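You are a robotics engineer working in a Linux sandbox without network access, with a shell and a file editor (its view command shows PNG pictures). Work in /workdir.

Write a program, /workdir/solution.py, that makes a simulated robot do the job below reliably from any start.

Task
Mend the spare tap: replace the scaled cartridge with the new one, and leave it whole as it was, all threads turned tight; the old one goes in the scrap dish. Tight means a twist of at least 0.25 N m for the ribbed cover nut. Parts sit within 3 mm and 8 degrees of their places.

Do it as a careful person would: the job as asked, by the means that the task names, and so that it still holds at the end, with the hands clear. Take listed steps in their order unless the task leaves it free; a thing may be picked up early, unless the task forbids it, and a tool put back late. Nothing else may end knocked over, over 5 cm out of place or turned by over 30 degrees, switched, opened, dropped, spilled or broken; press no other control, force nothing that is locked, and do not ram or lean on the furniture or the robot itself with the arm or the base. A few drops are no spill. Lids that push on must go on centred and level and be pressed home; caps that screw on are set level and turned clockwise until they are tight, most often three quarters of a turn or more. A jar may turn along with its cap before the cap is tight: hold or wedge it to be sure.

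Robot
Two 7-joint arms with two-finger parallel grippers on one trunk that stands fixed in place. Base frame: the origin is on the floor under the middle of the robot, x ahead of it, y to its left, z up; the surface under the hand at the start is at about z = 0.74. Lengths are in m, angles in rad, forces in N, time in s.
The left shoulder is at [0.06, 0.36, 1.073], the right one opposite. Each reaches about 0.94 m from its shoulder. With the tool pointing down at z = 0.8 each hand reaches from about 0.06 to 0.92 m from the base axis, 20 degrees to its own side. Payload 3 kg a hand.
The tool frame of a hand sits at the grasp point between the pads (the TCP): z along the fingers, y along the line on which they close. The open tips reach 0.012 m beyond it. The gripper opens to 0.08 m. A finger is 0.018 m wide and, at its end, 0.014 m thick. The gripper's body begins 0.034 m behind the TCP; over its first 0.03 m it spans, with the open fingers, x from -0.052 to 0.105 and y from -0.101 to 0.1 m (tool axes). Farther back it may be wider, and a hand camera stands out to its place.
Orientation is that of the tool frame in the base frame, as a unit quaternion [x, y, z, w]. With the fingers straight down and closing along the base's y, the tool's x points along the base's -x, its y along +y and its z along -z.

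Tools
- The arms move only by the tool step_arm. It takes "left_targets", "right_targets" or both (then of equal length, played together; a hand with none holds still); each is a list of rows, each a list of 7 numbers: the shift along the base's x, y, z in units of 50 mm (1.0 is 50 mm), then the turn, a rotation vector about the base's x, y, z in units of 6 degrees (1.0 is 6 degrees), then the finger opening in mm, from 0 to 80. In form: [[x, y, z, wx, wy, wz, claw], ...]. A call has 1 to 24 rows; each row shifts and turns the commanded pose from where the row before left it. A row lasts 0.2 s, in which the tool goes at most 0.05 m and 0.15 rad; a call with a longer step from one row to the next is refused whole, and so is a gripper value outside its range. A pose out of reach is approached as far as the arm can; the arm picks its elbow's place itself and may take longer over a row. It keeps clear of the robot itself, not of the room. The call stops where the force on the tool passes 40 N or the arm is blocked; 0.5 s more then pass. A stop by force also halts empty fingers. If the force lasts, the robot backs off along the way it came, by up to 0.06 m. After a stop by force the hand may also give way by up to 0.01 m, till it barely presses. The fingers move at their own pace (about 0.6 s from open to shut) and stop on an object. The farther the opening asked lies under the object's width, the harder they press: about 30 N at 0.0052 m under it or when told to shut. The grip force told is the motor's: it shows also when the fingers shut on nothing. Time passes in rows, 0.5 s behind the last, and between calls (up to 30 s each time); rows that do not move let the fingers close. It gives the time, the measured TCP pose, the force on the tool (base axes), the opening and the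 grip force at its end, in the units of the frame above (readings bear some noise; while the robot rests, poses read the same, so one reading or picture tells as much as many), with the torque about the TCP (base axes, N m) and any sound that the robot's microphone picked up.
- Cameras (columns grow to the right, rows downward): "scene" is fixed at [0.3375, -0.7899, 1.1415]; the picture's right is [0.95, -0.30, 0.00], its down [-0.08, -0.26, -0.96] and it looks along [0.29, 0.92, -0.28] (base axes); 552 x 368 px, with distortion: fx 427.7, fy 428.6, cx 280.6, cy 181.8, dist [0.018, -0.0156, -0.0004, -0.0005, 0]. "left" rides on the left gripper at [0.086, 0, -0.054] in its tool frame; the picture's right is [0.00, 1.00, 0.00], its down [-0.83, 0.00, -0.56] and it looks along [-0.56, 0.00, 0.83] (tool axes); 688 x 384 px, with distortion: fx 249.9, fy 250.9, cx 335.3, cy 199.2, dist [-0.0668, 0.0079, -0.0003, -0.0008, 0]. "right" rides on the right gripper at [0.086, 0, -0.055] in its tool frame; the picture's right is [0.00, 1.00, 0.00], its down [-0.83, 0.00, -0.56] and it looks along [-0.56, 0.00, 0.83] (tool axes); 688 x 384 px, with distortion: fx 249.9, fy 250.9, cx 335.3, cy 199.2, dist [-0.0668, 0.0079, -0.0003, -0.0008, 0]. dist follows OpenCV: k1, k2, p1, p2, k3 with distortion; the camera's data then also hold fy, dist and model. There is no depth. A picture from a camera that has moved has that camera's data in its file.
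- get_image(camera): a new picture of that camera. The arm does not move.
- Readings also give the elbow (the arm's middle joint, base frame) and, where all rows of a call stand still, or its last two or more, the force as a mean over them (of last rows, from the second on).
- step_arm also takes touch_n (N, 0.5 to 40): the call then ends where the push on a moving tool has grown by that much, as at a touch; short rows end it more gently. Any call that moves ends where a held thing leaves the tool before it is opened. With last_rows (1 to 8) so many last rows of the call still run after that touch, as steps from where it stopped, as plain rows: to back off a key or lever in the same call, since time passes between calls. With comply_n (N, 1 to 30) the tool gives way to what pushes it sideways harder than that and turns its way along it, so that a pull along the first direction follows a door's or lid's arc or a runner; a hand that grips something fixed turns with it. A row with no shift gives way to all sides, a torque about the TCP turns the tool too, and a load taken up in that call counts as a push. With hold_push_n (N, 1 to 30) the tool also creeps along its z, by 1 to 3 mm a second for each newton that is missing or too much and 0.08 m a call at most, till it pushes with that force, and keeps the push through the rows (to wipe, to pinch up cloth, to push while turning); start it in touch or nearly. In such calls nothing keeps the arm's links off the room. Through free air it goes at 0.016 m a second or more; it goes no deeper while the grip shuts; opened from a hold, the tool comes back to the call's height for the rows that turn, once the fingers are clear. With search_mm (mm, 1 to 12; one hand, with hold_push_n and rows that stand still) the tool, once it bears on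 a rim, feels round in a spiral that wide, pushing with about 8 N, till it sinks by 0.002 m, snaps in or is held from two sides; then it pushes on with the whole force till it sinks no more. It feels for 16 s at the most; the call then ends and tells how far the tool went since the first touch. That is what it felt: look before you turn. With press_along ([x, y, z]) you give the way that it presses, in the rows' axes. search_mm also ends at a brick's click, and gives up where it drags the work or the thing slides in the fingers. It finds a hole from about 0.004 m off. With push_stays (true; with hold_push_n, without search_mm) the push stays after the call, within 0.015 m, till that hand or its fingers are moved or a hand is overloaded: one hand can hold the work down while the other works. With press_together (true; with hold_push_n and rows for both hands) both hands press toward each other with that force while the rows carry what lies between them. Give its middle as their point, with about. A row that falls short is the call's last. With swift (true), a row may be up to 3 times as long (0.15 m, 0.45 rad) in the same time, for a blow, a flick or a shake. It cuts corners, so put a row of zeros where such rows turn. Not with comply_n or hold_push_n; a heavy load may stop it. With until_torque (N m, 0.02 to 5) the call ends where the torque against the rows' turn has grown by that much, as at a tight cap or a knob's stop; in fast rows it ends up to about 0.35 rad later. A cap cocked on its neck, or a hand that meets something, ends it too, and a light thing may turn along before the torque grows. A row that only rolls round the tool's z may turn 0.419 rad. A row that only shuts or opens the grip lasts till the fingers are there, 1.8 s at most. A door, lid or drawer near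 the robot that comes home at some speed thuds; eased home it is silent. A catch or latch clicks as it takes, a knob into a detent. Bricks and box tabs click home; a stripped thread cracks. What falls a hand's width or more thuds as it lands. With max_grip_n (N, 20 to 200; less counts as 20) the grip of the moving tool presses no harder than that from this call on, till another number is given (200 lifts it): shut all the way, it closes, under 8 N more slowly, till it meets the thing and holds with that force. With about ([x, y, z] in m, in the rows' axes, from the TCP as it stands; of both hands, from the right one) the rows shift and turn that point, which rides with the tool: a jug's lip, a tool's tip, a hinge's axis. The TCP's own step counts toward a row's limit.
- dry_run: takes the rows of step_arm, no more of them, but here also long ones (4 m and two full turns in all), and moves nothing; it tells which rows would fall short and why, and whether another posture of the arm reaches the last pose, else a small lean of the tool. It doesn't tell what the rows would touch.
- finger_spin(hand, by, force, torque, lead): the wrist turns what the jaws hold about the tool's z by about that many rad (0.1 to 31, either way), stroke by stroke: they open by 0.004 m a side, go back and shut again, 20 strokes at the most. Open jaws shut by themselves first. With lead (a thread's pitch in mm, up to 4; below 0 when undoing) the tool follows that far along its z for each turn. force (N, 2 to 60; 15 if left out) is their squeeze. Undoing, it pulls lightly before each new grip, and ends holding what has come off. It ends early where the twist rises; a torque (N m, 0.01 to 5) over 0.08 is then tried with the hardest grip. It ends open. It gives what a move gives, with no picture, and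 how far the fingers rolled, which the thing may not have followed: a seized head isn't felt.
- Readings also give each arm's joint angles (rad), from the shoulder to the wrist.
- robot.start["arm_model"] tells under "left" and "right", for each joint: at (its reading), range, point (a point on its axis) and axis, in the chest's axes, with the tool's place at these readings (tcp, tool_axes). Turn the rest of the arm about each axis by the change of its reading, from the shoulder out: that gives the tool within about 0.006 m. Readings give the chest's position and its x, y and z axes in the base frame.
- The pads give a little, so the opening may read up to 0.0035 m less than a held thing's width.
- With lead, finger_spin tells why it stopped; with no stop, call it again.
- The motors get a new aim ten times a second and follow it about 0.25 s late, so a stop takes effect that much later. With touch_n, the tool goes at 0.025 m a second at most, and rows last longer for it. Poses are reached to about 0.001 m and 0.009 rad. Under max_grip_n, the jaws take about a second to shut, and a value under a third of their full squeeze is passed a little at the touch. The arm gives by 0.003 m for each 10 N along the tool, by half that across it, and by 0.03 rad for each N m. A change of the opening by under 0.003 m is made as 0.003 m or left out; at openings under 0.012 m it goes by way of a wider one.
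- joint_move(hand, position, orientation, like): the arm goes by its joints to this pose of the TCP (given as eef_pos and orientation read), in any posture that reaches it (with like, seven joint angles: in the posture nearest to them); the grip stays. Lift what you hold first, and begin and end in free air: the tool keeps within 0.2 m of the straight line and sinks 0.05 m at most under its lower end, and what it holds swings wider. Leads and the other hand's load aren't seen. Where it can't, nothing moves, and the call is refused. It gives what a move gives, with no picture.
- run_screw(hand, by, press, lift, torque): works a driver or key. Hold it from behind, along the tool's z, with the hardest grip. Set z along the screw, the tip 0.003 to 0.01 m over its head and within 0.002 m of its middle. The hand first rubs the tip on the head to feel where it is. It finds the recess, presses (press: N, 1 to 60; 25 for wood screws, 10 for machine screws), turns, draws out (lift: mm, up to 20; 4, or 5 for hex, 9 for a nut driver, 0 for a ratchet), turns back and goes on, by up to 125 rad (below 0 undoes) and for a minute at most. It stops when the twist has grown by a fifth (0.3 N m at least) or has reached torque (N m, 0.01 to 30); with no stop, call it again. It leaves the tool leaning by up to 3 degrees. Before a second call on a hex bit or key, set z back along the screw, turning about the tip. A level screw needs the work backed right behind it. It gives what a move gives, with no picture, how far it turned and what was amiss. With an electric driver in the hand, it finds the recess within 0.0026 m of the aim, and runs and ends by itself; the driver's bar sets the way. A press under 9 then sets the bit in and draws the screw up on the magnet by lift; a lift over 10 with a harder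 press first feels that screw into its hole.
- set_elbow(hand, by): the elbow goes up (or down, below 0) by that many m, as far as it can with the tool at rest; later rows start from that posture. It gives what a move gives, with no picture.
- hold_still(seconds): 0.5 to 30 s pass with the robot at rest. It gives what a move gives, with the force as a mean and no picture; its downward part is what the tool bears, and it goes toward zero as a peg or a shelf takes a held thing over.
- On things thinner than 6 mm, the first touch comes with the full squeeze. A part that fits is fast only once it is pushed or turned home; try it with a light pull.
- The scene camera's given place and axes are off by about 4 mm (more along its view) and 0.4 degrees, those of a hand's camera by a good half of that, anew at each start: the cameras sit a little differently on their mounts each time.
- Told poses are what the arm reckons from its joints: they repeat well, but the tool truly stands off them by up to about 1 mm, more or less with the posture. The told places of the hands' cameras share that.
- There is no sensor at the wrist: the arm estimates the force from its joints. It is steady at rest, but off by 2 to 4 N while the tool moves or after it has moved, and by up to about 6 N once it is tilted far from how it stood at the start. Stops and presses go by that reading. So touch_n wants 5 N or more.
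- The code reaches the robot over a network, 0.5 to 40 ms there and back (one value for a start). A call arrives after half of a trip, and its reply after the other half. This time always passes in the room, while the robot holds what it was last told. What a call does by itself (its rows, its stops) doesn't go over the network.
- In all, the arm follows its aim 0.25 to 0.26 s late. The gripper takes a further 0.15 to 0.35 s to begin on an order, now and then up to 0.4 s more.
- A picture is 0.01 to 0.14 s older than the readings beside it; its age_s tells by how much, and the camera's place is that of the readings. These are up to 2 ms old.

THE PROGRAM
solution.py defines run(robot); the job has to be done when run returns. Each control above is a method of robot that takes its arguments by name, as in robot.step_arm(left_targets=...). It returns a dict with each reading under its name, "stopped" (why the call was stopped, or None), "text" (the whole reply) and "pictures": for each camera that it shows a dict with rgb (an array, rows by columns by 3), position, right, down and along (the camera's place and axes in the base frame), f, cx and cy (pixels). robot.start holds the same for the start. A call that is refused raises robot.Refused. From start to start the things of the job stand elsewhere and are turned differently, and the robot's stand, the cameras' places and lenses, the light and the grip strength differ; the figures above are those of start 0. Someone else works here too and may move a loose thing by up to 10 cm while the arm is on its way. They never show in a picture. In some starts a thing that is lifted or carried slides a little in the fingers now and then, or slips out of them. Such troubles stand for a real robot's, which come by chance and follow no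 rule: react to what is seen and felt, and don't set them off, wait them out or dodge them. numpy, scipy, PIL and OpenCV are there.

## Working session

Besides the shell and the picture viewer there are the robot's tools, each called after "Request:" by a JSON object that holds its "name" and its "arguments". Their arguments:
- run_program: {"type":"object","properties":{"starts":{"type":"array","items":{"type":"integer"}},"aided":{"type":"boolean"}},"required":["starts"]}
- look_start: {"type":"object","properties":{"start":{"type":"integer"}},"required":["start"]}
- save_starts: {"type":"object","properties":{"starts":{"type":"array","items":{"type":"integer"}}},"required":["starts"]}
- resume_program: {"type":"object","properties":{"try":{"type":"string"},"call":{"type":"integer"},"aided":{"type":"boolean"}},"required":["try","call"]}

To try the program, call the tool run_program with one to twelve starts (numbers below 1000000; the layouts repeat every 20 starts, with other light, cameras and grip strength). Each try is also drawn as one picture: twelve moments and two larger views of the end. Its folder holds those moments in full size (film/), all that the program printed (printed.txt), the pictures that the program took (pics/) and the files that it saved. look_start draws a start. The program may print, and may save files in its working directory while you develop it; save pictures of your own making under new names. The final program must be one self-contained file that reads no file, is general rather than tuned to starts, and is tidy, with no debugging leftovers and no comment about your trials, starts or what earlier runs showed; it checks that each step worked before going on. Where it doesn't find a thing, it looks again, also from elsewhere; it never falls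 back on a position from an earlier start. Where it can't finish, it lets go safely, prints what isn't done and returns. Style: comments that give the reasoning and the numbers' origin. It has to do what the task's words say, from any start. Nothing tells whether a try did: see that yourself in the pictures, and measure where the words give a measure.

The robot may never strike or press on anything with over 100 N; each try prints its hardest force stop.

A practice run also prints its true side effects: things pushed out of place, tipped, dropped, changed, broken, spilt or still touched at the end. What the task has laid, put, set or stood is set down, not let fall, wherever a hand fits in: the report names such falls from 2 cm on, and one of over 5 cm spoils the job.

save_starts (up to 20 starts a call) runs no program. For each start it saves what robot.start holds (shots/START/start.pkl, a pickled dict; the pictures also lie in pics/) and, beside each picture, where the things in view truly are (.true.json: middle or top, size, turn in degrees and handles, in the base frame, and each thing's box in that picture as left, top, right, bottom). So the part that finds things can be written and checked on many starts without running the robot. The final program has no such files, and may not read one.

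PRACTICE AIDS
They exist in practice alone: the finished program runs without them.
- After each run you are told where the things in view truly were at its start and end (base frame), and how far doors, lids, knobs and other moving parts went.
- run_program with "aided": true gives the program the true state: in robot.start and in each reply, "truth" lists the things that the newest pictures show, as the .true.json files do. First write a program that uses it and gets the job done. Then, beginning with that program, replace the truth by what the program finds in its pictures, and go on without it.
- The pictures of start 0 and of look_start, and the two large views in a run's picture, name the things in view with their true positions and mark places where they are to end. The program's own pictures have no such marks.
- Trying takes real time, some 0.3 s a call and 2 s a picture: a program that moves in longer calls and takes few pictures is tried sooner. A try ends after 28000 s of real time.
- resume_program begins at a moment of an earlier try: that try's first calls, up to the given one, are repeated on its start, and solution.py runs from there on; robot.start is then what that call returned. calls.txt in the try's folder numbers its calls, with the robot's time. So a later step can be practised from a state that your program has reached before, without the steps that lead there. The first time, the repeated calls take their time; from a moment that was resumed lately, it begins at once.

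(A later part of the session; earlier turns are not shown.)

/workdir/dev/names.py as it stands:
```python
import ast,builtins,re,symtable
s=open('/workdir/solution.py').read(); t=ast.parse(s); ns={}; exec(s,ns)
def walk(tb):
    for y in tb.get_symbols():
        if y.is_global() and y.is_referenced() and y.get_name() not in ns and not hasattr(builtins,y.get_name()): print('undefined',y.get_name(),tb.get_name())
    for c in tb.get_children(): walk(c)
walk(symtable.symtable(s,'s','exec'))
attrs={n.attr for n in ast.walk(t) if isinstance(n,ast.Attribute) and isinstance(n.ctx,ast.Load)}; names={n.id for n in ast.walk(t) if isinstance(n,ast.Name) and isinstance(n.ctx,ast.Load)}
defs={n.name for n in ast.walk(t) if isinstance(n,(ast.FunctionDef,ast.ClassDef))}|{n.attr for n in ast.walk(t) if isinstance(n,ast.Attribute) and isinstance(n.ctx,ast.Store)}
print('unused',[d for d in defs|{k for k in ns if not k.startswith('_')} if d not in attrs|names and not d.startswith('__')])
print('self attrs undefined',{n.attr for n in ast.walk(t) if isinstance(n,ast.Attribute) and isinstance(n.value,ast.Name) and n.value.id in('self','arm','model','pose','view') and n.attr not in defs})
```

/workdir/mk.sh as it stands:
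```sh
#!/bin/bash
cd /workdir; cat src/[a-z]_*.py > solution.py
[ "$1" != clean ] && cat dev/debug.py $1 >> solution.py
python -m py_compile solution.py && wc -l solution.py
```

Request:
{"name": "run_program", "arguments": {"starts": [106,108,110,111,112,113,114,115], "aided": true}}

```text
start 106: the program ran to its end; ended at 1139 s after 770 calls; force stops 0; side effects: tap handle was dropped, not set down; tap nut was dropped, not set down; tap cartridge was dropped, not set down; picture: runs/042_start106/film.png
truly, at the start (base frame, m): new cartridge middle [0.578, 0.025, 0.774], turned 161.0 degrees; ribbed cover nut middle [0.468, 0.074, 0.852], turned -90.0 degrees; tap handle middle [0.429, 0.074, 0.892], turned -90.0 degrees; scrap dish top [0.385, -0.072, 0.744], turned 94.0 degrees; filter housing middle [0.503, 0.369, 0.8], turned 90.0 degrees; filter housing middle [0.573, 0.459, 0.8], turned 90.0 degrees; filter housing middle [0.453, 0.459, 0.8], turned 90.0 degrees; scrap dish middle [0.385, -0.072, 0.751], turned -86.0 degrees; swan-neck spout middle [0.3, 0.436, 0.833], turned -90.0 degrees
truly, at the end (base frame, m): ribbed cover nut middle [0.468, 0.074, 0.852], turned 37.0 degrees; tap handle middle [0.429, 0.074, 0.892], turned -90.0 degrees; scaled cartridge middle [0.385, -0.07, 0.778], turned -129.0 degrees; scrap dish top [0.385, -0.072, 0.744], turned 94.0 degrees; swan-neck spout middle [0.299, 0.436, 0.833], turned -86.0 degrees; filter housing middle [0.453, 0.459, 0.8], turned 89.0 degrees; inlet elbow middle [0.336, 0.486, 0.769], turned -90.0 degrees; filter housing middle [0.503, 0.369, 0.8], turned 90.0 degrees; fitting stand middle [0.328, 0.484, 0.752], turned -90.0 degrees; red tea towel middle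 [0.478, -0.514, 0.763], its own corners [[0.444, -0.43, 0.741], [0.386, -0.519, 0.742], [0.445, -0.635, 0.754], [0.613, -0.434, 0.741]], 19% lying open; filter housing middle [0.573, 0.459, 0.8], turned 90.0 degrees; flow knob middle [0.328, 0.629, 0.75], turned 90.0 degrees
The tap is mended.

start 108: the program ran to its end; ended at 861 s after 532 calls; force stops 0; side effects: none; picture: runs/042_start108/film.png
truly, at the start (base frame, m): new cartridge middle [0.306, 0.135, 0.774], turned -70.0 degrees; ribbed cover nut middle [0.468, 0.024, 0.852], turned -90.0 degrees; tap handle middle [0.429, 0.024, 0.892], turned -90.0 degrees; scrap dish top [0.321, -0.018, 0.744], turned 74.0 degrees; filter housing middle [0.503, 0.319, 0.8], turned 90.0 degrees; filter housing middle [0.573, 0.409, 0.8], turned 90.0 degrees; leaflet middle [0.736, 0.095, 0.873], turned -76.0 degrees; filter housing middle [0.453, 0.409, 0.8], turned 90.0 degrees; swan-neck spout middle [0.3, 0.386, 0.833], turned -90.0 degrees
truly, at the end (base frame, m): ribbed cover nut middle [0.468, 0.024, 0.852], turned -90.0 degrees; tap handle middle [0.429, 0.023, 0.892], turned -89.0 degrees; scaled cartridge middle [0.318, -0.017, 0.778], turned -101.0 degrees; scrap dish top [0.321, -0.018, 0.744], turned 74.0 degrees; swan-neck spout middle [0.3, 0.386, 0.833], turned -90.0 degrees; filter housing middle [0.453, 0.409, 0.8], turned 90.0 degrees; inlet elbow middle [0.336, 0.436, 0.769], turned -90.0 degrees; flow knob middle [0.328, 0.579, 0.75], turned 90.0 degrees; fitting stand middle [0.328, 0.434, 0.752], turned -90.0 degrees; red tea towel middle [0.478, -0.564, 0.763], its own corners [[0.444, -0.48, 0.741], [0.385, -0.569, 0.742], [0.445, -0.685, 0.754],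 [0.613, -0.484, 0.741]], 19% lying open; filter housing middle [0.503, 0.319, 0.8], turned 90.0 degrees; filter housing middle [0.573, 0.409, 0.8], turned 90.0 degrees; sealing ring middle [0.328, 0.716, 0.758], turned 90.0 degrees
The tap is mended.

start 110: the program ran to its end; ended at 397 s after 257 calls; force stops 0; side effects: tap nut is still touched; tap nut was dropped, not set down; tap handle was dropped, not set down; picture: runs/042_start110/film.png
truly, at the start (base frame, m): new cartridge middle [0.381, 0.062, 0.774], turned -88.0 degrees; ribbed cover nut middle [0.518, 0.024, 0.852], turned -90.0 degrees; tap handle middle [0.479, 0.024, 0.892], turned -90.0 degrees; scrap dish top [0.467, -0.12, 0.744], turned 73.0 degrees; filter housing middle [0.553, 0.319, 0.8], turned 90.0 degrees; leaflet middle [0.723, 0.042, 0.873], turned -89.0 degrees; filter housing middle [0.623, 0.409, 0.8], turned 90.0 degrees; filter housing middle [0.503, 0.409, 0.8], turned 90.0 degrees
truly, at the end (base frame, m): new cartridge middle [0.381, 0.062, 0.774], turned -88.0 degrees; ribbed cover nut middle [0.111, 0.002, 0.154], turned -179.0 degrees; tap handle middle [0.457, 0.164, 0.763], turned -94.0 degrees; scaled cartridge middle [0.517, 0.024, 0.859], turned -90.0 degrees; scrap dish top [0.467, -0.12, 0.744], turned 73.0 degrees; swan-neck spout middle [0.35, 0.386, 0.833], turned -90.0 degrees; inlet elbow middle [0.386, 0.436, 0.769], turned -90.0 degrees; vent stopper middle [0.378, 0.484, 0.764], turned -90.0 degrees; filter housing middle [0.503, 0.409, 0.8], turned 90.0 degrees; flow knob middle [0.378, 0.579, 0.75], turned 90.0 degrees; fitting stand middle [0.378, 0.434, 0.752], turned -90.0 degrees; red tea towel middle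 [0.528, -0.564, 0.763], its own corners [[0.494, -0.48, 0.741], [0.435, -0.569, 0.742], [0.495, -0.685, 0.754], [0.663, -0.484, 0.741]], 19% lying open; filter housing middle [0.553, 0.319, 0.8], turned 90.0 degrees; filter housing middle [0.623, 0.409, 0.8], turned 90.0 degrees; sealing ring middle [0.378, 0.716, 0.758], turned 90.0 degrees
The cover nut is nowhere to be seen.
Not done: unscrew the cover nut; put the scaled cartridge in the dish; seat the new cartridge; screw the cover nut tight; press the handle on; see that no fall has upset the dish.

start 111: the program ran to its end; ended at 886 s after 567 calls; force stops 0; side effects: tap nut was dropped, not set down; tap cartridge was dropped, not set down; tap handle was dropped, not set down; picture: runs/042_start111/film.png
truly, at the start (base frame, m): new cartridge middle [0.661, 0.044, 0.774], turned -160.0 degrees; ribbed cover nut middle [0.618, 0.124, 0.852], turned -90.0 degrees; tap handle middle [0.579, 0.124, 0.892], turned -90.0 degrees; scrap dish top [0.519, 0.021, 0.744], turned 55.0 degrees; swan-neck spout middle [0.45, 0.486, 0.833], turned -90.0 degrees; filter housing middle [0.653, 0.419, 0.8], turned 90.0 degrees; red tea towel middle [0.628, -0.464, 0.763], its own corners [[0.594, -0.38, 0.741], [0.536, -0.469, 0.742], [0.595, -0.585, 0.754], [0.763, -0.384, 0.741]], 19% lying open; filter housing middle [0.603, 0.509, 0.8], turned 90.0 degrees
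truly, at the end (base frame, m): ribbed cover nut middle [0.618, 0.124, 0.852], turned -78.0 degrees; tap handle middle [0.579, 0.124, 0.892], turned -89.0 degrees; scaled cartridge middle [0.52, 0.022, 0.778], turned -6.0 degrees; scrap dish top [0.519, 0.021, 0.744], turned 55.0 degrees; swan-neck spout middle [0.45, 0.486, 0.833], turned -90.0 degrees; inlet elbow middle [0.486, 0.536, 0.769], turned -90.0 degrees; vent stopper middle [0.478, 0.584, 0.764], turned -90.0 degrees; filter housing middle [0.603, 0.509, 0.8], turned 90.0 degrees; fitting stand middle [0.478, 0.534, 0.752], turned -90.0 degrees
The tap is mended.

start 112: the program ran to its end; ended at 1138 s after 755 calls; force stops 0; side effects: none; picture: runs/042_start112/film.png
truly, at the start (base frame, m): new cartridge middle [0.576, 0.117, 0.774], turned 125.0 degrees; ribbed cover nut middle [0.518, -0.076, 0.852], turned -90.0 degrees; tap handle middle [0.479, -0.076, 0.892], turned -90.0 degrees; scrap dish top [0.418, 0.053, 0.744], turned -91.0 degrees; filter housing middle [0.623, 0.309, 0.8], turned 90.0 degrees; filter housing middle [0.553, 0.219, 0.8], turned 90.0 degrees; filter housing middle [0.503, 0.309, 0.8], turned 90.0 degrees; swan-neck spout middle [0.35, 0.286, 0.833], turned -90.0 degrees; leaflet middle [0.805, -0.027, 0.873], turned -81.0 degrees
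truly, at the end (base frame, m): ribbed cover nut middle [0.518, -0.076, 0.852], turned -42.0 degrees; tap handle middle [0.479, -0.076, 0.892], turned -90.0 degrees; scaled cartridge middle [0.416, 0.053, 0.778], turned -86.0 degrees; scrap dish top [0.418, 0.053, 0.744], turned -91.0 degrees; swan-neck spout middle [0.35, 0.286, 0.833], turned -90.0 degrees; vent stopper middle [0.378, 0.384, 0.764], turned -90.0 degrees; flow knob middle [0.378, 0.479, 0.75], turned 90.0 degrees; sealing ring middle [0.378, 0.616, 0.758], turned 90.0 degrees; inlet elbow middle [0.386, 0.336, 0.769], turned -90.0 degrees; filter housing middle [0.503, 0.309, 0.8], turned 90.0 degrees; fitting stand middle [0.378, 0.334, 0.752], turned -90.0 degrees; sealing ring middle [0.378, 0.704, 0.758], turned 90.0 degrees
The tap is mended.

start 113: the program ran to its end; ended at 790 s after 505 calls; force stops 1, the hardest at 40 N; side effects: none; picture: runs/042_start113/film.png
truly, at the start (base frame, m): new cartridge middle [0.534, 0.207, 0.774], turned 178.0 degrees; ribbed cover nut middle [0.468, 0.024, 0.852], turned -90.0 degrees; tap handle middle [0.429, 0.024, 0.892], turned -90.0 degrees; scrap dish top [0.391, -0.122, 0.744], turned 56.0 degrees; filter housing middle [0.503, 0.319, 0.8], turned 90.0 degrees; leaflet middle [0.747, 0.116, 0.873], turned -81.0 degrees; filter housing middle [0.573, 0.409, 0.8], turned 90.0 degrees; filter housing middle [0.453, 0.409, 0.8], turned 90.0 degrees; scrap dish middle [0.391, -0.122, 0.751], turned -124.0 degrees; swan-neck spout middle [0.3, 0.386, 0.833], turned -90.0 degrees
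truly, at the end (base frame, m): ribbed cover nut middle [0.468, 0.024, 0.852], turned 69.0 degrees; tap handle middle [0.429, 0.024, 0.892], turned -90.0 degrees; scaled cartridge middle [0.392, -0.119, 0.778], turned -146.0 degrees; scrap dish top [0.391, -0.122, 0.744], turned 56.0 degrees; swan-neck spout middle [0.3, 0.386, 0.833], turned -90.0 degrees; filter housing middle [0.453, 0.409, 0.8], turned 90.0 degrees; red tea towel middle [0.478, -0.564, 0.763], its own corners [[0.444, -0.48, 0.741], [0.386, -0.569, 0.742], [0.445, -0.685, 0.754], [0.613, -0.484, 0.741]], 19% lying open; filter housing middle [0.503, 0.319, 0.8], turned 90.0 degrees; filter housing middle [0.573, 0.409, 0.8], turned 90.0 degrees
The tap is mended.

start 114: the program ran to its end; ended at 769 s after 486 calls; force stops 0; side effects: tap handle was dropped, not set down; tap nut was dropped, not set down; tap cartridge was dropped, not set down; picture: runs/042_start114/film.png
truly, at the start (base frame, m): new cartridge middle [0.334, -0.126, 0.774], turned 129.0 degrees; ribbed cover nut middle [0.518, -0.126, 0.852], turned -90.0 degrees; tap handle middle [0.479, -0.126, 0.892], turned -90.0 degrees; scrap dish top [0.398, -0.237, 0.744], turned 101.0 degrees; filter housing middle [0.553, 0.169, 0.8], turned 90.0 degrees; red tea towel middle [0.528, -0.714, 0.763], its own corners [[0.494, -0.63, 0.741], [0.436, -0.719, 0.742], [0.495, -0.835, 0.754], [0.663, -0.634, 0.741]], 19% lying open; filter housing middle [0.623, 0.259, 0.8], turned 90.0 degrees; leaflet middle [0.798, -0.046, 0.873], turned -81.0 degrees; filter housing middle [0.503, 0.259, 0.8], turned 90.0 degrees; scrap dish middle [0.398, -0.237, 0.751], turned -79.0 degrees
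truly, at the end (base frame, m): ribbed cover nut middle [0.518, -0.126, 0.852], turned -97.0 degrees; tap handle middle [0.479, -0.126, 0.892], turned -90.0 degrees; scaled cartridge middle [0.397, -0.238, 0.778], turned -40.0 degrees; scrap dish top [0.398, -0.237, 0.744], turned 101.0 degrees; sealing ring middle [0.378, 0.566, 0.758], turned 90.0 degrees; flow knob middle [0.378, 0.429, 0.75], turned 90.0 degrees; swan-neck spout middle [0.35, 0.236, 0.833], turned -90.0 degrees; vent stopper middle [0.378, 0.334, 0.764], turned -90.0 degrees; sealing ring middle [0.378, 0.654, 0.758], turned 90.0 degrees; inlet elbow middle [0.386, 0.286, 0.769], turned -90.0 degrees; ring rest middle [0.378, 0.654, 0.748], turned -90.0 degrees; filter housing middle [0.503, 0.259, 0.8], turned 90.0 degrees
The tap is mended.

start 115: the program ran to its end; ended at 822 s after 537 calls; force stops 0; side effects: none; picture: runs/042_start115/film.png
truly, at the start (base frame, m): new cartridge middle [0.536, 0.085, 0.774], turned 143.0 degrees; ribbed cover nut middle [0.518, -0.076, 0.852], turned -90.0 degrees; tap handle middle [0.479, -0.076, 0.892], turned -90.0 degrees; scrap dish top [0.397, -0.054, 0.744], turned 13.0 degrees; filter housing middle [0.553, 0.219, 0.8], turned 90.0 degrees; leaflet middle [0.683, -0.063, 0.873], turned -92.0 degrees; filter housing middle [0.623, 0.309, 0.8], turned 90.0 degrees; filter housing middle [0.503, 0.309, 0.8], turned 90.0 degrees; scrap dish middle [0.397, -0.054, 0.751], turned -167.0 degrees; swan-neck spout middle [0.35, 0.286, 0.833], turned -90.0 degrees
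truly, at the end (base frame, m): ribbed cover nut middle [0.518, -0.076, 0.852], turned -29.0 degrees; tap handle middle [0.479, -0.076, 0.892], turned -90.0 degrees; scaled cartridge middle [0.396, -0.053, 0.778], turned -50.0 degrees; scrap dish top [0.397, -0.054, 0.744], turned 13.0 degrees; swan-neck spout middle [0.35, 0.286, 0.833], turned -90.0 degrees; vent stopper middle [0.378, 0.384, 0.764], turned -90.0 degrees; flow knob middle [0.378, 0.479, 0.75], turned 90.0 degrees; sealing ring middle [0.378, 0.616, 0.758], turned 90.0 degrees; inlet elbow middle [0.386, 0.336, 0.769], turned -90.0 degrees; filter housing middle [0.503, 0.309, 0.8], turned 90.0 degrees; fitting stand middle [0.378, 0.334, 0.752], turned -90.0 degrees; sealing ring middle [0.378, 0.704, 0.758], turned 90.0 degrees
The tap is mended.
```

```bash
cd /workdir && N=16 dev/S 106 108 111 112 113 114 115 | grep -v -E 'thud|FAKE drop' | cut -c1-110; echo; dev/K 110 230 300 | cut -c1-600
```

```text
== 106 1139s l0.0) The tap is mended.
 197 << stopped stopped in row 9 (left hand): the held thing left the tool [0.4103, 0.2207, 0.9385]
 201 !! set_down Slipped()
 429 !! set_down Slipped()
 484 << stopped stopped in row 6 (left hand): the held thing left the tool [0.4673, 0.0743, 0.9293]
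 484 !! pick Slipped()
 844 turn_over(handle)
 884 turn_over(handle)
 929 turn_over(handle)
 929 FAKE pinch handle lean 90 [3, 4] 3
 952 << stopped stopped in row 3 (left hand): the held thing left the tool [0.3477, 0.1602, 0.8081]
 952 !! set_down Slipped()
   h -8.8; c 0.0; c -9.3; s 0.3; s 0.4; s 0.3; n -8.3; wi 0.5; n -0.1; c 6.1; tw 0.47 ; c 0.0; h -8.8; wi 1.2;
== 108 861s l0.0) The tap is mended.
 97 !! set_down Slipped()
 270 !! set_down Slipped()
 475 turn_over(cover nut)
 527 turn_over(cover nut)
 527 FAKE pinch cover nut lean 90 [0, 5] 3
 536 turn_over(cover nut)
   h 2.1; c 0.6; c -9.1; s 0.8; n -9.0; wi 0.6; n 0.6; c 6.5; tw 0.55 ; c 0.3; wi 1.1; h 2.0; h 0.8; H y-178.9
== 111 886s l0.0) The tap is mended.
 134 !! set_down Slipped()
 322 !! set_down Slipped()
 450 !! set_down Slipped()
 486 turn_over(new cartridge)
 486 FAKE pinch new cartridge lean 90 [1, 2, 3, 4, 5, 7] 7
 523 turn_over(new cartridge)
   h -6.7; c 0.7; c -9.3; s 0.8; n -9.5; wi 0.3; n 0.7; c 6.3; tw 0.53 ; c 0.3; wi 1.2; h 2.1; h 0.9; H y-178.
== 112 1138s l0.0) The tap is mended.
 95 !! set_down Slipped()
 283 !! set_down Slipped()
 342 << stopped stopped in row 4 (left hand): the held thing left the tool [0.4876, -0.0374, 0.9447]
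 342 !! set_down Slipped()
 437 !! set_down Slipped()
 479 turn_over(new cartridge)
 479 FAKE pinch new cartridge lean 90 [1, 2, 3, 4, 5, 7] 1
 510 turn_over(new cartridge)
 665 << stopped stopped in row 8 (left hand): the held thing left the tool [0.5835, 0.0422, 0.9455]
 720 << stopped stopped in row 4 (left hand): the held thing left the tool [0.6078, 0.0832, 0.9161]
   h -8.8; c 0.2; c -9.3; s 0.4; s 0.5; s 0.8; n -9.0; wi 1.0; n 6.1; n 1.0; n -6.2; n -8.8; wi 0.7; n 1.0; c 
== 113 790s l0.0) The tap is mended.
 94 !! set_down Slipped()
 258 !! set_down Slipped()
 374 !! set_down Slipped()
 704 << stopped stopped in row 24 (left hand): LIMIT 40 N [0.4676, 0.023, 0.8786]
   h -6.6; c 0.7; c -9.1; s 0.8; n -9.3; wi 0.8; n 1.0; c 6.6; tw 0.6 ; c 0.6; wi 0.9; h 2.3; h 1.2; H y-179.7
== 114 769s y-179.8 The tap is mended.
 92 !! set_down Slipped()
 296 !! set_down Slipped()
   h -8.7; c 0.9; c -9.5; s 0.8; n -8.9; wi 0.4; n 0.7; c 6.4; tw 0.73 ; c 0.4; wi 1.4; h 2.1; h 1.0; H y-179.
== 115 822s l0.0) The tap is mended.
 87 !! set_down Slipped()
 283 !! set_down Slipped()
 396 << stopped stopped in row 5 (left hand): the held thing left the tool [0.5352, 0.0854, 0.9219]
 522 << stopped stopped in row 4 (left hand): the held thing left the tool [0.3991, 0.1165, 0.8601]
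   h 2.0; c 0.3; c -9.2; s 0.7; n -8.6; wi 8.2; n 0.7; c -9.2; c 6.8; tw 0.82 ; c 0.7; wi 2.3; h 2.5; h 1.3; H

242 grip T op51.2 | 260 grip T op50.8 | 270 set_down tilt..] | 270 FAKE drop cover nut at [472 2 945 171 -0 ] | 274 << heard: thud, thud, thud | 275 << heard: thud | 276 !! set_down Slipped() | 276 !! take_off Slipped() | 291 low [517 24 870 -0 0] F z869 | 292 feel(cover nut) -> -0.0087 
```

```bash
cd /workdir && ./mk.sh clean && python3 dev/names.py; awk 'length>120' solution.py | head -3; grep -n -E 'open\(.*(txt|pkl|png)|truth|LOG|pickle' solution.py; cp solution.py dev/final_1.py
```

```text
1607 solution.py
unused ['run']
self attrs undefined set()
```

Request:
{"name": "run_program", "arguments": {"starts": [200,201,202,203,204,205,206,207,208,209]}}

```text
start 200: the program ran to its end; ended at 654 s after 414 calls; force stops 0; side effects: none; picture: runs/043_start200/film.png
truly, at the start (base frame, m): new cartridge middle [0.637, 0.151, 0.774], turned -74.0 degrees; ribbed cover nut middle [0.618, -0.076, 0.852], turned -90.0 degrees; tap handle middle [0.579, -0.076, 0.892], turned -90.0 degrees; scrap dish top [0.588, -0.225, 0.744], turned 74.0 degrees; filter housing middle [0.653, 0.219, 0.8], turned 90.0 degrees; swan-neck spout middle [0.45, 0.286, 0.833], turned -90.0 degrees; filter housing middle [0.603, 0.309, 0.8], turned 90.0 degrees; filter housing middle [0.723, 0.309, 0.8], turned 90.0 degrees; scrap dish middle [0.588, -0.225, 0.751], turned -106.0 degrees
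truly, at the end (base frame, m): new cartridge middle [0.617, -0.076, 0.859], turned -89.0 degrees; ribbed cover nut middle [0.618, -0.076, 0.852], turned 147.0 degrees; tap handle middle [0.579, -0.077, 0.891], turned -89.0 degrees; scaled cartridge middle [0.57, -0.242, 0.778], turned -123.0 degrees; scrap dish top [0.588, -0.225, 0.744], turned 74.0 degrees; swan-neck spout middle [0.45, 0.286, 0.833], turned -90.0 degrees; vent stopper middle [0.478, 0.384, 0.764], turned -90.0 degrees; flow knob middle [0.478, 0.479, 0.75], turned 90.0 degrees; sealing ring middle [0.478, 0.616, 0.758], turned 90.0 degrees; inlet elbow middle [0.486, 0.336, 0.769], turned -90.0 degrees
The tap is mended.

start 201: the program ran to its end; ended at 617 s after 394 calls; force stops 1, the hardest at 40 N; side effects: none; picture: runs/043_start201/film.png
truly, at the start (base frame, m): new cartridge middle [0.566, 0.173, 0.774], turned -93.0 degrees; ribbed cover nut middle [0.468, 0.074, 0.852], turned -90.0 degrees; tap handle middle [0.429, 0.074, 0.892], turned -90.0 degrees; scrap dish top [0.324, 0.173, 0.744], turned 143.0 degrees; filter housing middle [0.503, 0.369, 0.8], turned 90.0 degrees; swan-neck spout middle [0.3, 0.436, 0.833], turned -90.0 degrees; filter housing middle [0.453, 0.459, 0.8], turned 90.0 degrees; filter housing middle [0.573, 0.459, 0.8], turned 90.0 degrees; inlet elbow middle [0.336, 0.486, 0.769], turned -90.0 degrees; fitting stand middle [0.328, 0.484, 0.752], turned -90.0 degrees; vent stopper middle [0.328, 0.534, 0.764], turned -90.0 degrees; scrap dish middle [0.324, 0.173, 0.751], turned -37.0 degrees; leaflet middle [0.725, 0.191, 0.873], turned -85.0 degrees
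truly, at the end (base frame, m): ribbed cover nut middle [0.468, 0.074, 0.852], turned -57.0 degrees; tap handle middle [0.429, 0.074, 0.892], turned -90.0 degrees; scaled cartridge middle [0.322, 0.176, 0.778], turned -95.0 degrees; scrap dish top [0.325, 0.173, 0.744], turned 143.0 degrees; swan-neck spout middle [0.3, 0.436, 0.833], turned -90.0 degrees; filter housing middle [0.453, 0.459, 0.8], turned 90.0 degrees; inlet elbow middle [0.336, 0.486, 0.769], turned -90.0 degrees; vent stopper middle [0.328, 0.534, 0.764], turned -90.0 degrees; filter housing middle [0.503, 0.369, 0.8], turned 90.0 degrees; fitting stand middle [0.328, 0.484, 0.752], turned -90.0 degrees; red tea towel middle [0.478, -0.514, 0.763], its own corners [[0.444, -0.43, 0.741], [0.385, -0.519, 0.742], [0.445, -0.635, 0.754], [0.613, -0.434, 0.741]], 19% lying open; filter housing middle [0.573, 0.459, 0.8], turned 90.0 degrees; flow knob middle [0.328, 0.629, 0.75], turned 90.0 degrees
The tap is mended.

start 202: the program ran to its end; ended at 626 s after 393 calls; force stops 1, the hardest at 40 N; side effects: none; picture: runs/043_start202/film.png
truly, at the start (base frame, m): new cartridge middle [0.286, 0.084, 0.774], turned -57.0 degrees; ribbed cover nut middle [0.468, 0.074, 0.852], turned -90.0 degrees; tap handle middle [0.429, 0.074, 0.892], turned -90.0 degrees; scrap dish top [0.374, -0.054, 0.744], turned 109.0 degrees; filter housing middle [0.503, 0.369, 0.8], turned 90.0 degrees; filter housing middle [0.573, 0.459, 0.8], turned 90.0 degrees; filter housing middle [0.453, 0.459, 0.8], turned 90.0 degrees; leaflet middle [0.751, 0.104, 0.873], turned -92.0 degrees; swan-neck spout middle [0.3, 0.436, 0.833], turned -90.0 degrees; inlet elbow middle [0.336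, 0.486, 0.769], turned -90.0 degrees
truly, at the end (base frame, m): ribbed cover nut middle [0.468, 0.074, 0.852], turned -121.0 degrees; tap handle middle [0.429, 0.072, 0.892], turned -88.0 degrees; scaled cartridge middle [0.374, -0.051, 0.778], turned -144.0 degrees; scrap dish top [0.374, -0.054, 0.744], turned 109.0 degrees; swan-neck spout middle [0.3, 0.436, 0.833], turned -90.0 degrees; filter housing middle [0.453, 0.459, 0.8], turned 90.0 degrees; inlet elbow middle [0.336, 0.486, 0.769], turned -90.0 degrees; vent stopper middle [0.328, 0.534, 0.764], turned -90.0 degrees; filter housing middle [0.503, 0.369, 0.8], turned 90.0 degrees; fitting stand middle [0.328, 0.484, 0.752], turned -90.0 degrees; red tea towel middle [0.478, -0.514, 0.763], its own corners [[0.444, -0.43, 0.741], [0.385, -0.519, 0.742], [0.445, -0.635, 0.754], [0.613, -0.434, 0.741]], 19% lying open; filter housing middle [0.573, 0.459, 0.8], turned 90.0 degrees; flow knob middle [0.328, 0.629, 0.75], turned 90.0 degrees
The tap is mended.

start 203: the program ran to its end; ended at 743 s after 481 calls; force stops 0; side effects: none; picture: runs/043_start203/film.png
truly, at the start (base frame, m): new cartridge middle [0.383, 0.121, 0.774], turned 32.0 degrees; ribbed cover nut middle [0.468, -0.076, 0.852], turned -90.0 degrees; tap handle middle [0.429, -0.076, 0.892], turned -90.0 degrees; scrap dish top [0.343, -0.226, 0.744], turned 101.0 degrees; filter housing middle [0.503, 0.219, 0.8], turned 90.0 degrees; filter housing middle [0.573, 0.309, 0.8], turned 90.0 degrees; filter housing middle [0.453, 0.309, 0.8], turned 90.0 degrees; leaflet middle [0.726, -0.048, 0.873], turned -77.0 degrees; swan-neck spout middle [0.3, 0.286, 0.833], turned -90.0 degrees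; scrap dish middle [0.343, -0.226, 0.751], turned -79.0 degrees
truly, at the end (base frame, m): new cartridge middle [0.466, -0.076, 0.859], turned -91.0 degrees; ribbed cover nut middle [0.468, -0.076, 0.852], turned 8.0 degrees; tap handle middle [0.428, -0.076, 0.891], turned -91.0 degrees; scaled cartridge middle [0.341, -0.228, 0.778], turned -125.0 degrees; scrap dish top [0.343, -0.226, 0.744], turned 101.0 degrees; swan-neck spout middle [0.3, 0.286, 0.833], turned -90.0 degrees; vent stopper middle [0.328, 0.384, 0.764], turned -90.0 degrees; flow knob middle [0.328, 0.479, 0.75], turned 90.0 degrees; filter housing middle [0.453, 0.309, 0.8], turned 90.0 degrees; sealing ring middle [0.328, 0.616, 0.758], turned 90.0 degrees; inlet elbow middle [0.336, 0.336, 0.769], turned -90.0 degrees; fitting stand middle [0.328, 0.334, 0.752], turned -90.0 degrees; red tea towel middle [0.478, -0.664, 0.763], its own corners [[0.444, -0.58, 0.741], [0.385, -0.669, 0.742], [0.445, -0.785, 0.754], [0.613, -0.584, 0.741]], 19% lying open; sealing ring middle [0.328, 0.704, 0.758], turned 90.0 degrees; filter housing middle [0.573, 0.309, 0.8], turned 90.0 degrees
The tap is mended.

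start 204: the program ran to its end; ended at 634 s after 388 calls; force stops 0; side effects: none; picture: runs/043_start204/film.png
truly, at the start (base frame, m): new cartridge middle [0.61, -0.088, 0.774], turned 40.0 degrees; ribbed cover nut middle [0.468, -0.026, 0.852], turned -90.0 degrees; tap handle middle [0.429, -0.026, 0.892], turned -90.0 degrees; scrap dish top [0.339, -0.123, 0.744], turned -102.0 degrees; filter housing middle [0.503, 0.269, 0.8], turned 90.0 degrees; filter housing middle [0.573, 0.359, 0.8], turned 90.0 degrees; leaflet middle [0.785, -0.027, 0.873], turned -87.0 degrees; filter housing middle [0.453, 0.359, 0.8], turned 90.0 degrees; red tea towel middle [0.478, -0.614, 0.763], its own corners [[0.444, -0.53, 0.741], [0.385, -0.619, 0.742], [0.445, -0.735, 0.754], [0.613, -0.534, 0.741]], 19% lying open
truly, at the end (base frame, m): new cartridge middle [0.466, -0.026, 0.859], turned -90.0 degrees; ribbed cover nut middle [0.468, -0.026, 0.852], turned 14.0 degrees; tap handle middle [0.429, -0.026, 0.892], turned -90.0 degrees; scaled cartridge middle [0.339, -0.125, 0.778], turned -50.0 degrees; scrap dish top [0.339, -0.123, 0.744], turned -102.0 degrees; swan-neck spout middle [0.3, 0.336, 0.833], turned -90.0 degrees; filter housing middle [0.453, 0.359, 0.8], turned 90.0 degrees; vent stopper middle [0.328, 0.434, 0.764], turned -90.0 degrees; inlet elbow middle [0.336, 0.386, 0.769], turned -90.0 degrees; flow knob middle [0.328, 0.529, 0.75], turned 90.0 degrees; fitting stand middle [0.328, 0.384, 0.752], turned -90.0 degrees; red tea towel middle [0.478, -0.614, 0.763], its own corners [[0.444, -0.53, 0.741], [0.385, -0.619, 0.742], [0.445, -0.735, 0.754], [0.613, -0.534, 0.741]], 19% lying open; sealing ring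 middle [0.328, 0.666, 0.758], turned 90.0 degrees; filter housing middle [0.573, 0.359, 0.8], turned 90.0 degrees; filter housing middle [0.503, 0.269, 0.8], turned 90.0 degrees
The tap is mended.

start 205: the program ran to its end; ended at 628 s after 397 calls; force stops 0; side effects: none; picture: runs/043_start205/film.png
truly, at the start (base frame, m): new cartridge middle [0.569, 0.125, 0.774], turned 126.0 degrees; ribbed cover nut middle [0.518, -0.026, 0.852], turned -90.0 degrees; tap handle middle [0.479, -0.026, 0.892], turned -90.0 degrees; scrap dish top [0.44, -0.17, 0.744], turned 95.0 degrees; filter housing middle [0.553, 0.269, 0.8], turned 90.0 degrees; scrap dish middle [0.44, -0.17, 0.751], turned -85.0 degrees; swan-neck spout middle [0.35, 0.336, 0.833], turned -90.0 degrees; filter housing middle [0.503, 0.359, 0.8], turned 90.0 degrees; filter housing middle [0.623, 0.359, 0.8], turned 90.0 degrees; inlet elbow middle [0.386, 0.386, 0.769], turned -90.0 degrees
truly, at the end (base frame, m): ribbed cover nut middle [0.518, -0.026, 0.852], turned 134.0 degrees; tap handle middle [0.479, -0.027, 0.892], turned -89.0 degrees; scaled cartridge middle [0.439, -0.169, 0.778], turned -145.0 degrees; scrap dish top [0.44, -0.17, 0.744], turned 95.0 degrees; swan-neck spout middle [0.35, 0.336, 0.833], turned -90.0 degrees; filter housing middle [0.503, 0.359, 0.8], turned 90.0 degrees; red tea towel middle [0.528, -0.614, 0.763], its own corners [[0.494, -0.53, 0.741], [0.435, -0.619, 0.742], [0.495, -0.735, 0.754], [0.663, -0.534, 0.741]], 19% lying open
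The tap is mended.

start 206: the program ran to its end; ended at 671 s after 429 calls; force stops 0; side effects: none; picture: runs/043_start206/film.png
truly, at the start (base frame, m): new cartridge middle [0.578, 0.025, 0.774], turned 161.0 degrees; ribbed cover nut middle [0.468, 0.074, 0.852], turned -90.0 degrees; tap handle middle [0.429, 0.074, 0.892], turned -90.0 degrees; scrap dish top [0.385, -0.072, 0.744], turned 94.0 degrees; filter housing middle [0.503, 0.369, 0.8], turned 90.0 degrees; leaflet middle [0.765, 0.095, 0.873], turned -84.0 degrees
truly, at the end (base frame, m): ribbed cover nut middle [0.468, 0.074, 0.852], turned -134.0 degrees; tap handle middle [0.429, 0.074, 0.892], turned -89.0 degrees; scaled cartridge middle [0.385, -0.069, 0.778], turned -144.0 degrees; scrap dish top [0.385, -0.072, 0.744], turned 94.0 degrees; swan-neck spout middle [0.3, 0.436, 0.833], turned -90.0 degrees; filter housing middle [0.453, 0.459, 0.8], turned 90.0 degrees; inlet elbow middle [0.336, 0.486, 0.769], turned -90.0 degrees; filter housing middle [0.503, 0.369, 0.8], turned 90.0 degrees; fitting stand middle [0.328, 0.484, 0.752], turned -90.0 degrees; red tea towel middle [0.478, -0.514, 0.763], its own corners [[0.444, -0.43, 0.741], [0.386, -0.519, 0.742], [0.445, -0.635, 0.754], [0.613, -0.434, 0.741]], 19% lying open; filter housing middle [0.573, 0.459, 0.8], turned 90.0 degrees; flow knob middle [0.328, 0.629, 0.75], turned 90.0 degrees
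The tap is mended.

start 207: the program ran to its end; ended at 623 s after 377 calls; force stops 0; side effects: none; picture: runs/043_start207/film.png
truly, at the start (base frame, m): new cartridge middle [0.381, 0.079, 0.774], turned -109.0 degrees; ribbed cover nut middle [0.468, -0.126, 0.852], turned -90.0 degrees; tap handle middle [0.429, -0.126, 0.892], turned -90.0 degrees; scrap dish top [0.417, -0.269, 0.744], turned 63.0 degrees; swan-neck spout middle [0.3, 0.236, 0.833], turned -90.0 degrees; filter housing middle [0.503, 0.169, 0.8], turned 90.0 degrees; filter housing middle [0.453, 0.259, 0.8], turned 90.0 degrees; inlet elbow middle [0.336, 0.286, 0.769], turned -90.0 degrees
truly, at the end (base frame, m): ribbed cover nut middle [0.468, -0.126, 0.852], turned 111.0 degrees; tap handle middle [0.429, -0.126, 0.892], turned -91.0 degrees; scaled cartridge middle [0.417, -0.271, 0.778], turned -166.0 degrees; scrap dish top [0.417, -0.269, 0.744], turned 63.0 degrees; sealing ring middle [0.328, 0.566, 0.758], turned 90.0 degrees; flow knob middle [0.328, 0.429, 0.75], turned 90.0 degrees; swan-neck spout middle [0.3, 0.236, 0.833], turned -90.0 degrees; vent stopper middle [0.328, 0.334, 0.764], turned -90.0 degrees; sealing ring middle [0.328, 0.654, 0.758], turned 90.0 degrees; filter housing middle [0.453, 0.259, 0.8], turned 90.0 degrees; inlet elbow middle [0.336, 0.286, 0.769], turned -90.0 degrees; ring rest middle [0.328, 0.654, 0.748], turned -90.0 degrees
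The tap is mended.

start 208: the program ran to its end; ended at 602 s after 377 calls; force stops 0; side effects: none; picture: runs/043_start208/film.png
truly, at the start (base frame, m): new cartridge middle [0.306, 0.135, 0.774], turned -70.0 degrees; ribbed cover nut middle [0.468, 0.024, 0.852], turned -90.0 degrees; tap handle middle [0.429, 0.024, 0.892], turned -90.0 degrees; scrap dish top [0.321, -0.018, 0.744], turned 74.0 degrees; filter housing middle [0.573, 0.409, 0.8], turned 90.0 degrees; filter housing middle [0.503, 0.319, 0.8], turned 90.0 degrees; filter housing middle [0.453, 0.409, 0.8], turned 90.0 degrees; leaflet middle [0.735, 0.095, 0.873], turned -76.0 degrees; swan-neck spout middle [0.3, 0.386, 0.833], turned -90.0 degrees
truly, at the end (base frame, m): ribbed cover nut middle [0.468, 0.024, 0.852], turned -136.0 degrees; tap handle middle [0.429, 0.023, 0.892], turned -89.0 degrees; scaled cartridge middle [0.319, -0.017, 0.778], turned -101.0 degrees; scrap dish top [0.321, -0.018, 0.744], turned 74.0 degrees; swan-neck spout middle [0.3, 0.386, 0.833], turned -90.0 degrees; filter housing middle [0.453, 0.409, 0.8], turned 90.0 degrees; inlet elbow middle [0.336, 0.436, 0.769], turned -90.0 degrees; flow knob middle [0.328, 0.579, 0.75], turned 90.0 degrees; fitting stand middle [0.328, 0.434, 0.752], turned -90.0 degrees; red tea towel middle [0.478, -0.564, 0.763], its own corners [[0.444, -0.48, 0.741], [0.386, -0.569, 0.742], [0.445, -0.685, 0.754], [0.613, -0.484, 0.741]], 19% lying open; filter housing middle [0.503, 0.319, 0.8], turned 90.0 degrees; filter housing middle [0.573, 0.409, 0.8], turned 90.0 degrees; sealing ring middle [0.328, 0.716, 0.758], turned 90.0 degrees
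The tap is mended.

start 209: the program ran to its end; ended at 741 s after 503 calls; force stops 1, the hardest at 40 N; side effects: none; picture: runs/043_start209/film.png
truly, at the start (base frame, m): new cartridge middle [0.328, 0.042, 0.774], turned 45.0 degrees; ribbed cover nut middle [0.468, 0.074, 0.852], turned -90.0 degrees; tap handle middle [0.429, 0.074, 0.892], turned -90.0 degrees; scrap dish top [0.374, -0.077, 0.744], turned 106.0 degrees; filter housing middle [0.503, 0.369, 0.8], turned 90.0 degrees; leaflet middle [0.723, 0.145, 0.873], turned -74.0 degrees; filter housing middle [0.573, 0.459, 0.8], turned 90.0 degrees; filter housing middle [0.453, 0.459, 0.8], turned 90.0 degrees; swan-neck spout middle [0.3, 0.436, 0.833], turned -90.0 degrees
truly, at the end (base frame, m): ribbed cover nut middle [0.468, 0.074, 0.852], turned 125.0 degrees; tap handle middle [0.429, 0.074, 0.892], turned -89.0 degrees; scaled cartridge middle [0.374, -0.076, 0.778], turned -130.0 degrees; scrap dish top [0.374, -0.077, 0.744], turned 106.0 degrees; swan-neck spout middle [0.3, 0.436, 0.833], turned -90.0 degrees; filter housing middle [0.453, 0.459, 0.8], turned 90.0 degrees; inlet elbow middle [0.336, 0.486, 0.769], turned -90.0 degrees; vent stopper middle [0.328, 0.534, 0.764], turned -90.0 degrees; filter housing middle [0.503, 0.369, 0.8], turned 90.0 degrees; fitting stand middle [0.328, 0.484, 0.752], turned -90.0 degrees; red tea towel middle [0.478, -0.514, 0.763], its own corners [[0.444, -0.43, 0.741], [0.385, -0.519, 0.742], [0.445, -0.635, 0.754], [0.613, -0.434, 0.741]], 19% lying open; filter housing middle [0.573, 0.459, 0.8], turned 90.0 degrees; flow knob middle [0.328, 0.629, 0.75], turned 90.0 degrees
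The tap is mended.
```

View /workdir/runs/043_start203/film.png

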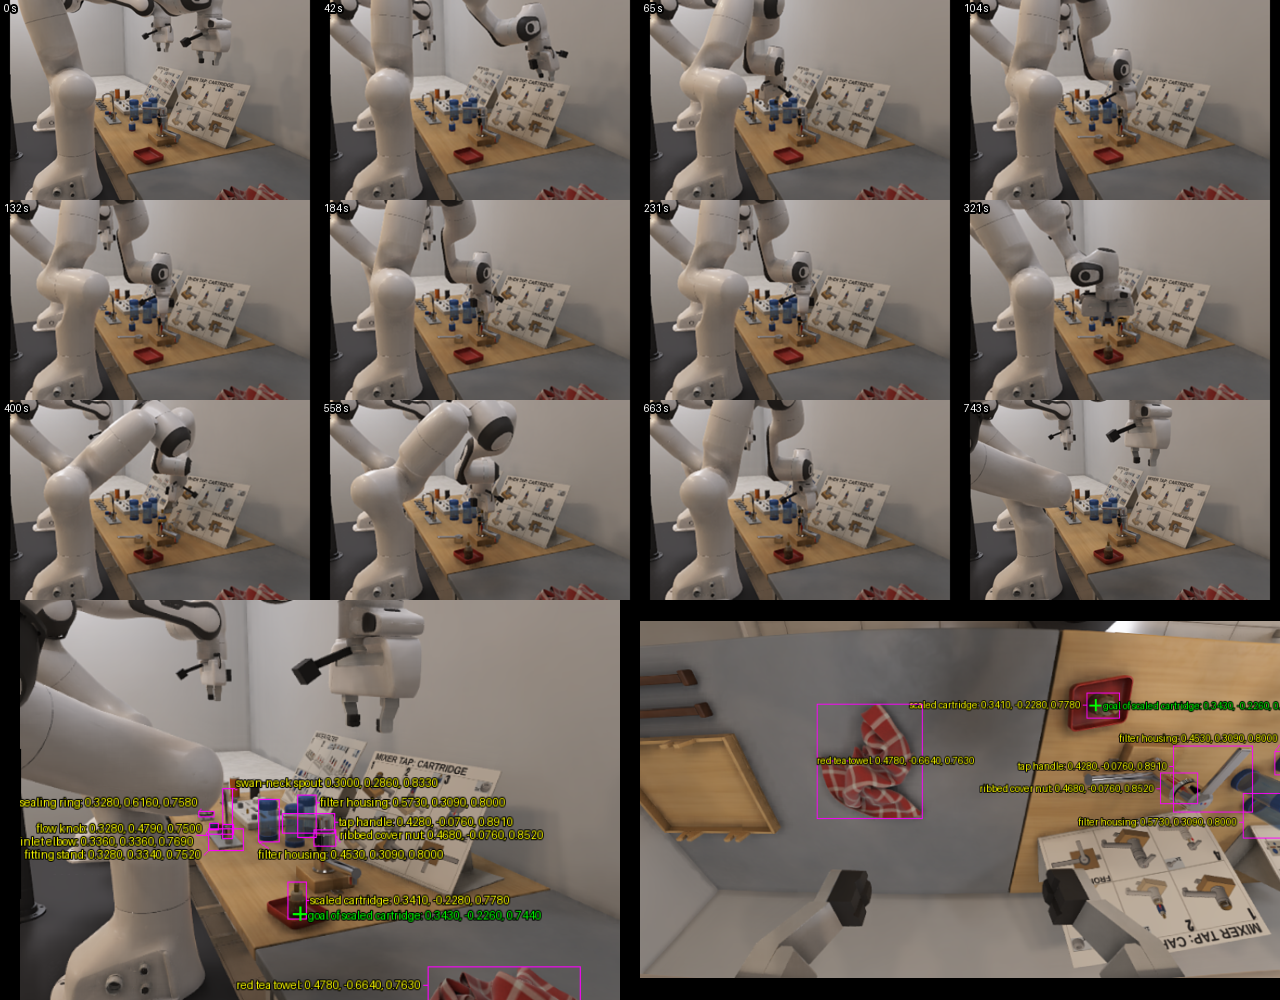

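View /workdir/runs/043_start209/film.png

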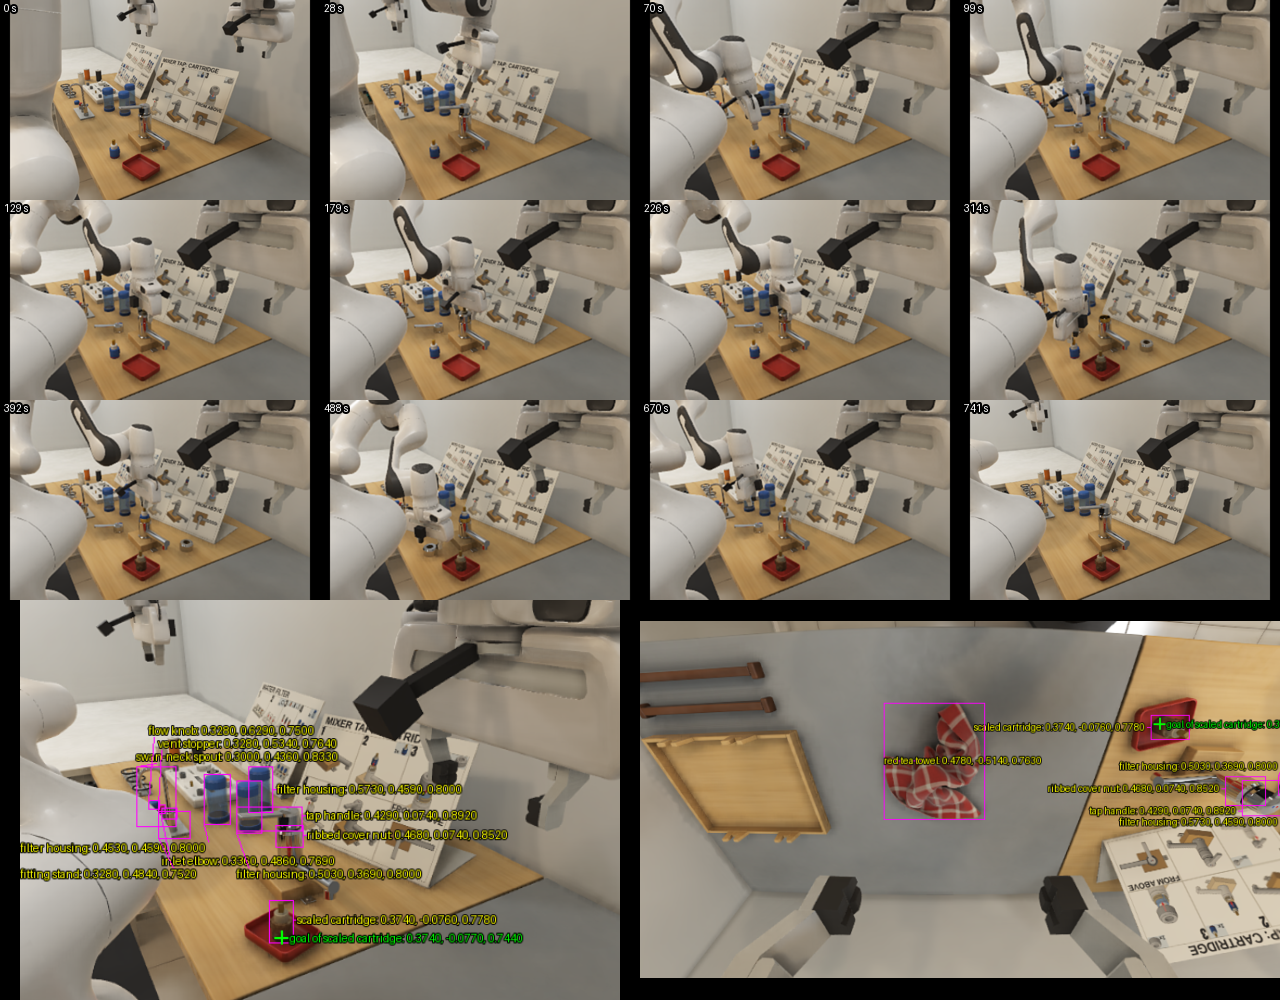

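```bash
cd /workdir && ls runs/043_start203 runs/043_start203/pics | head -20; head -5 runs/043_start203/calls.txt; for s in 200 201 202 203 204 205 206 207 208 209; do echo -n "$s: $(grep -c get_image runs/043_start$s/calls.txt) pics $(grep -c joint_move runs/043_start$s/calls.txt) jm; "; done; cat runs/043_start203/printed.txt
```

```text
runs/043_start203:
calls.txt
film
film.png
pics
printed.txt
solution.py

runs/043_start203/pics:
000_left.json
000_left.png
000_right.json
000_right.png
000_scene.json
000_scene.png
010_left.json
010_left.png
013_left.json
013_left.png
017_left.json
1 0.0 s dry_run
2 1.7 s step_arm
3 1.8 s dry_run
4 4.3 s step_arm
5 4.3 s dry_run
200: 35 pics 0 jm; 201: 32 pics 0 jm; 202: 32 pics 0 jm; 203: 48 pics 0 jm; 204: 32 pics 0 jm; 205: 37 pics 0 jm; 206: 36 pics 0 jm; 207: 32 pics 0 jm; 208: 32 pics 0 jm; 209: 49 pics 0 jm; The tap is mended.
```

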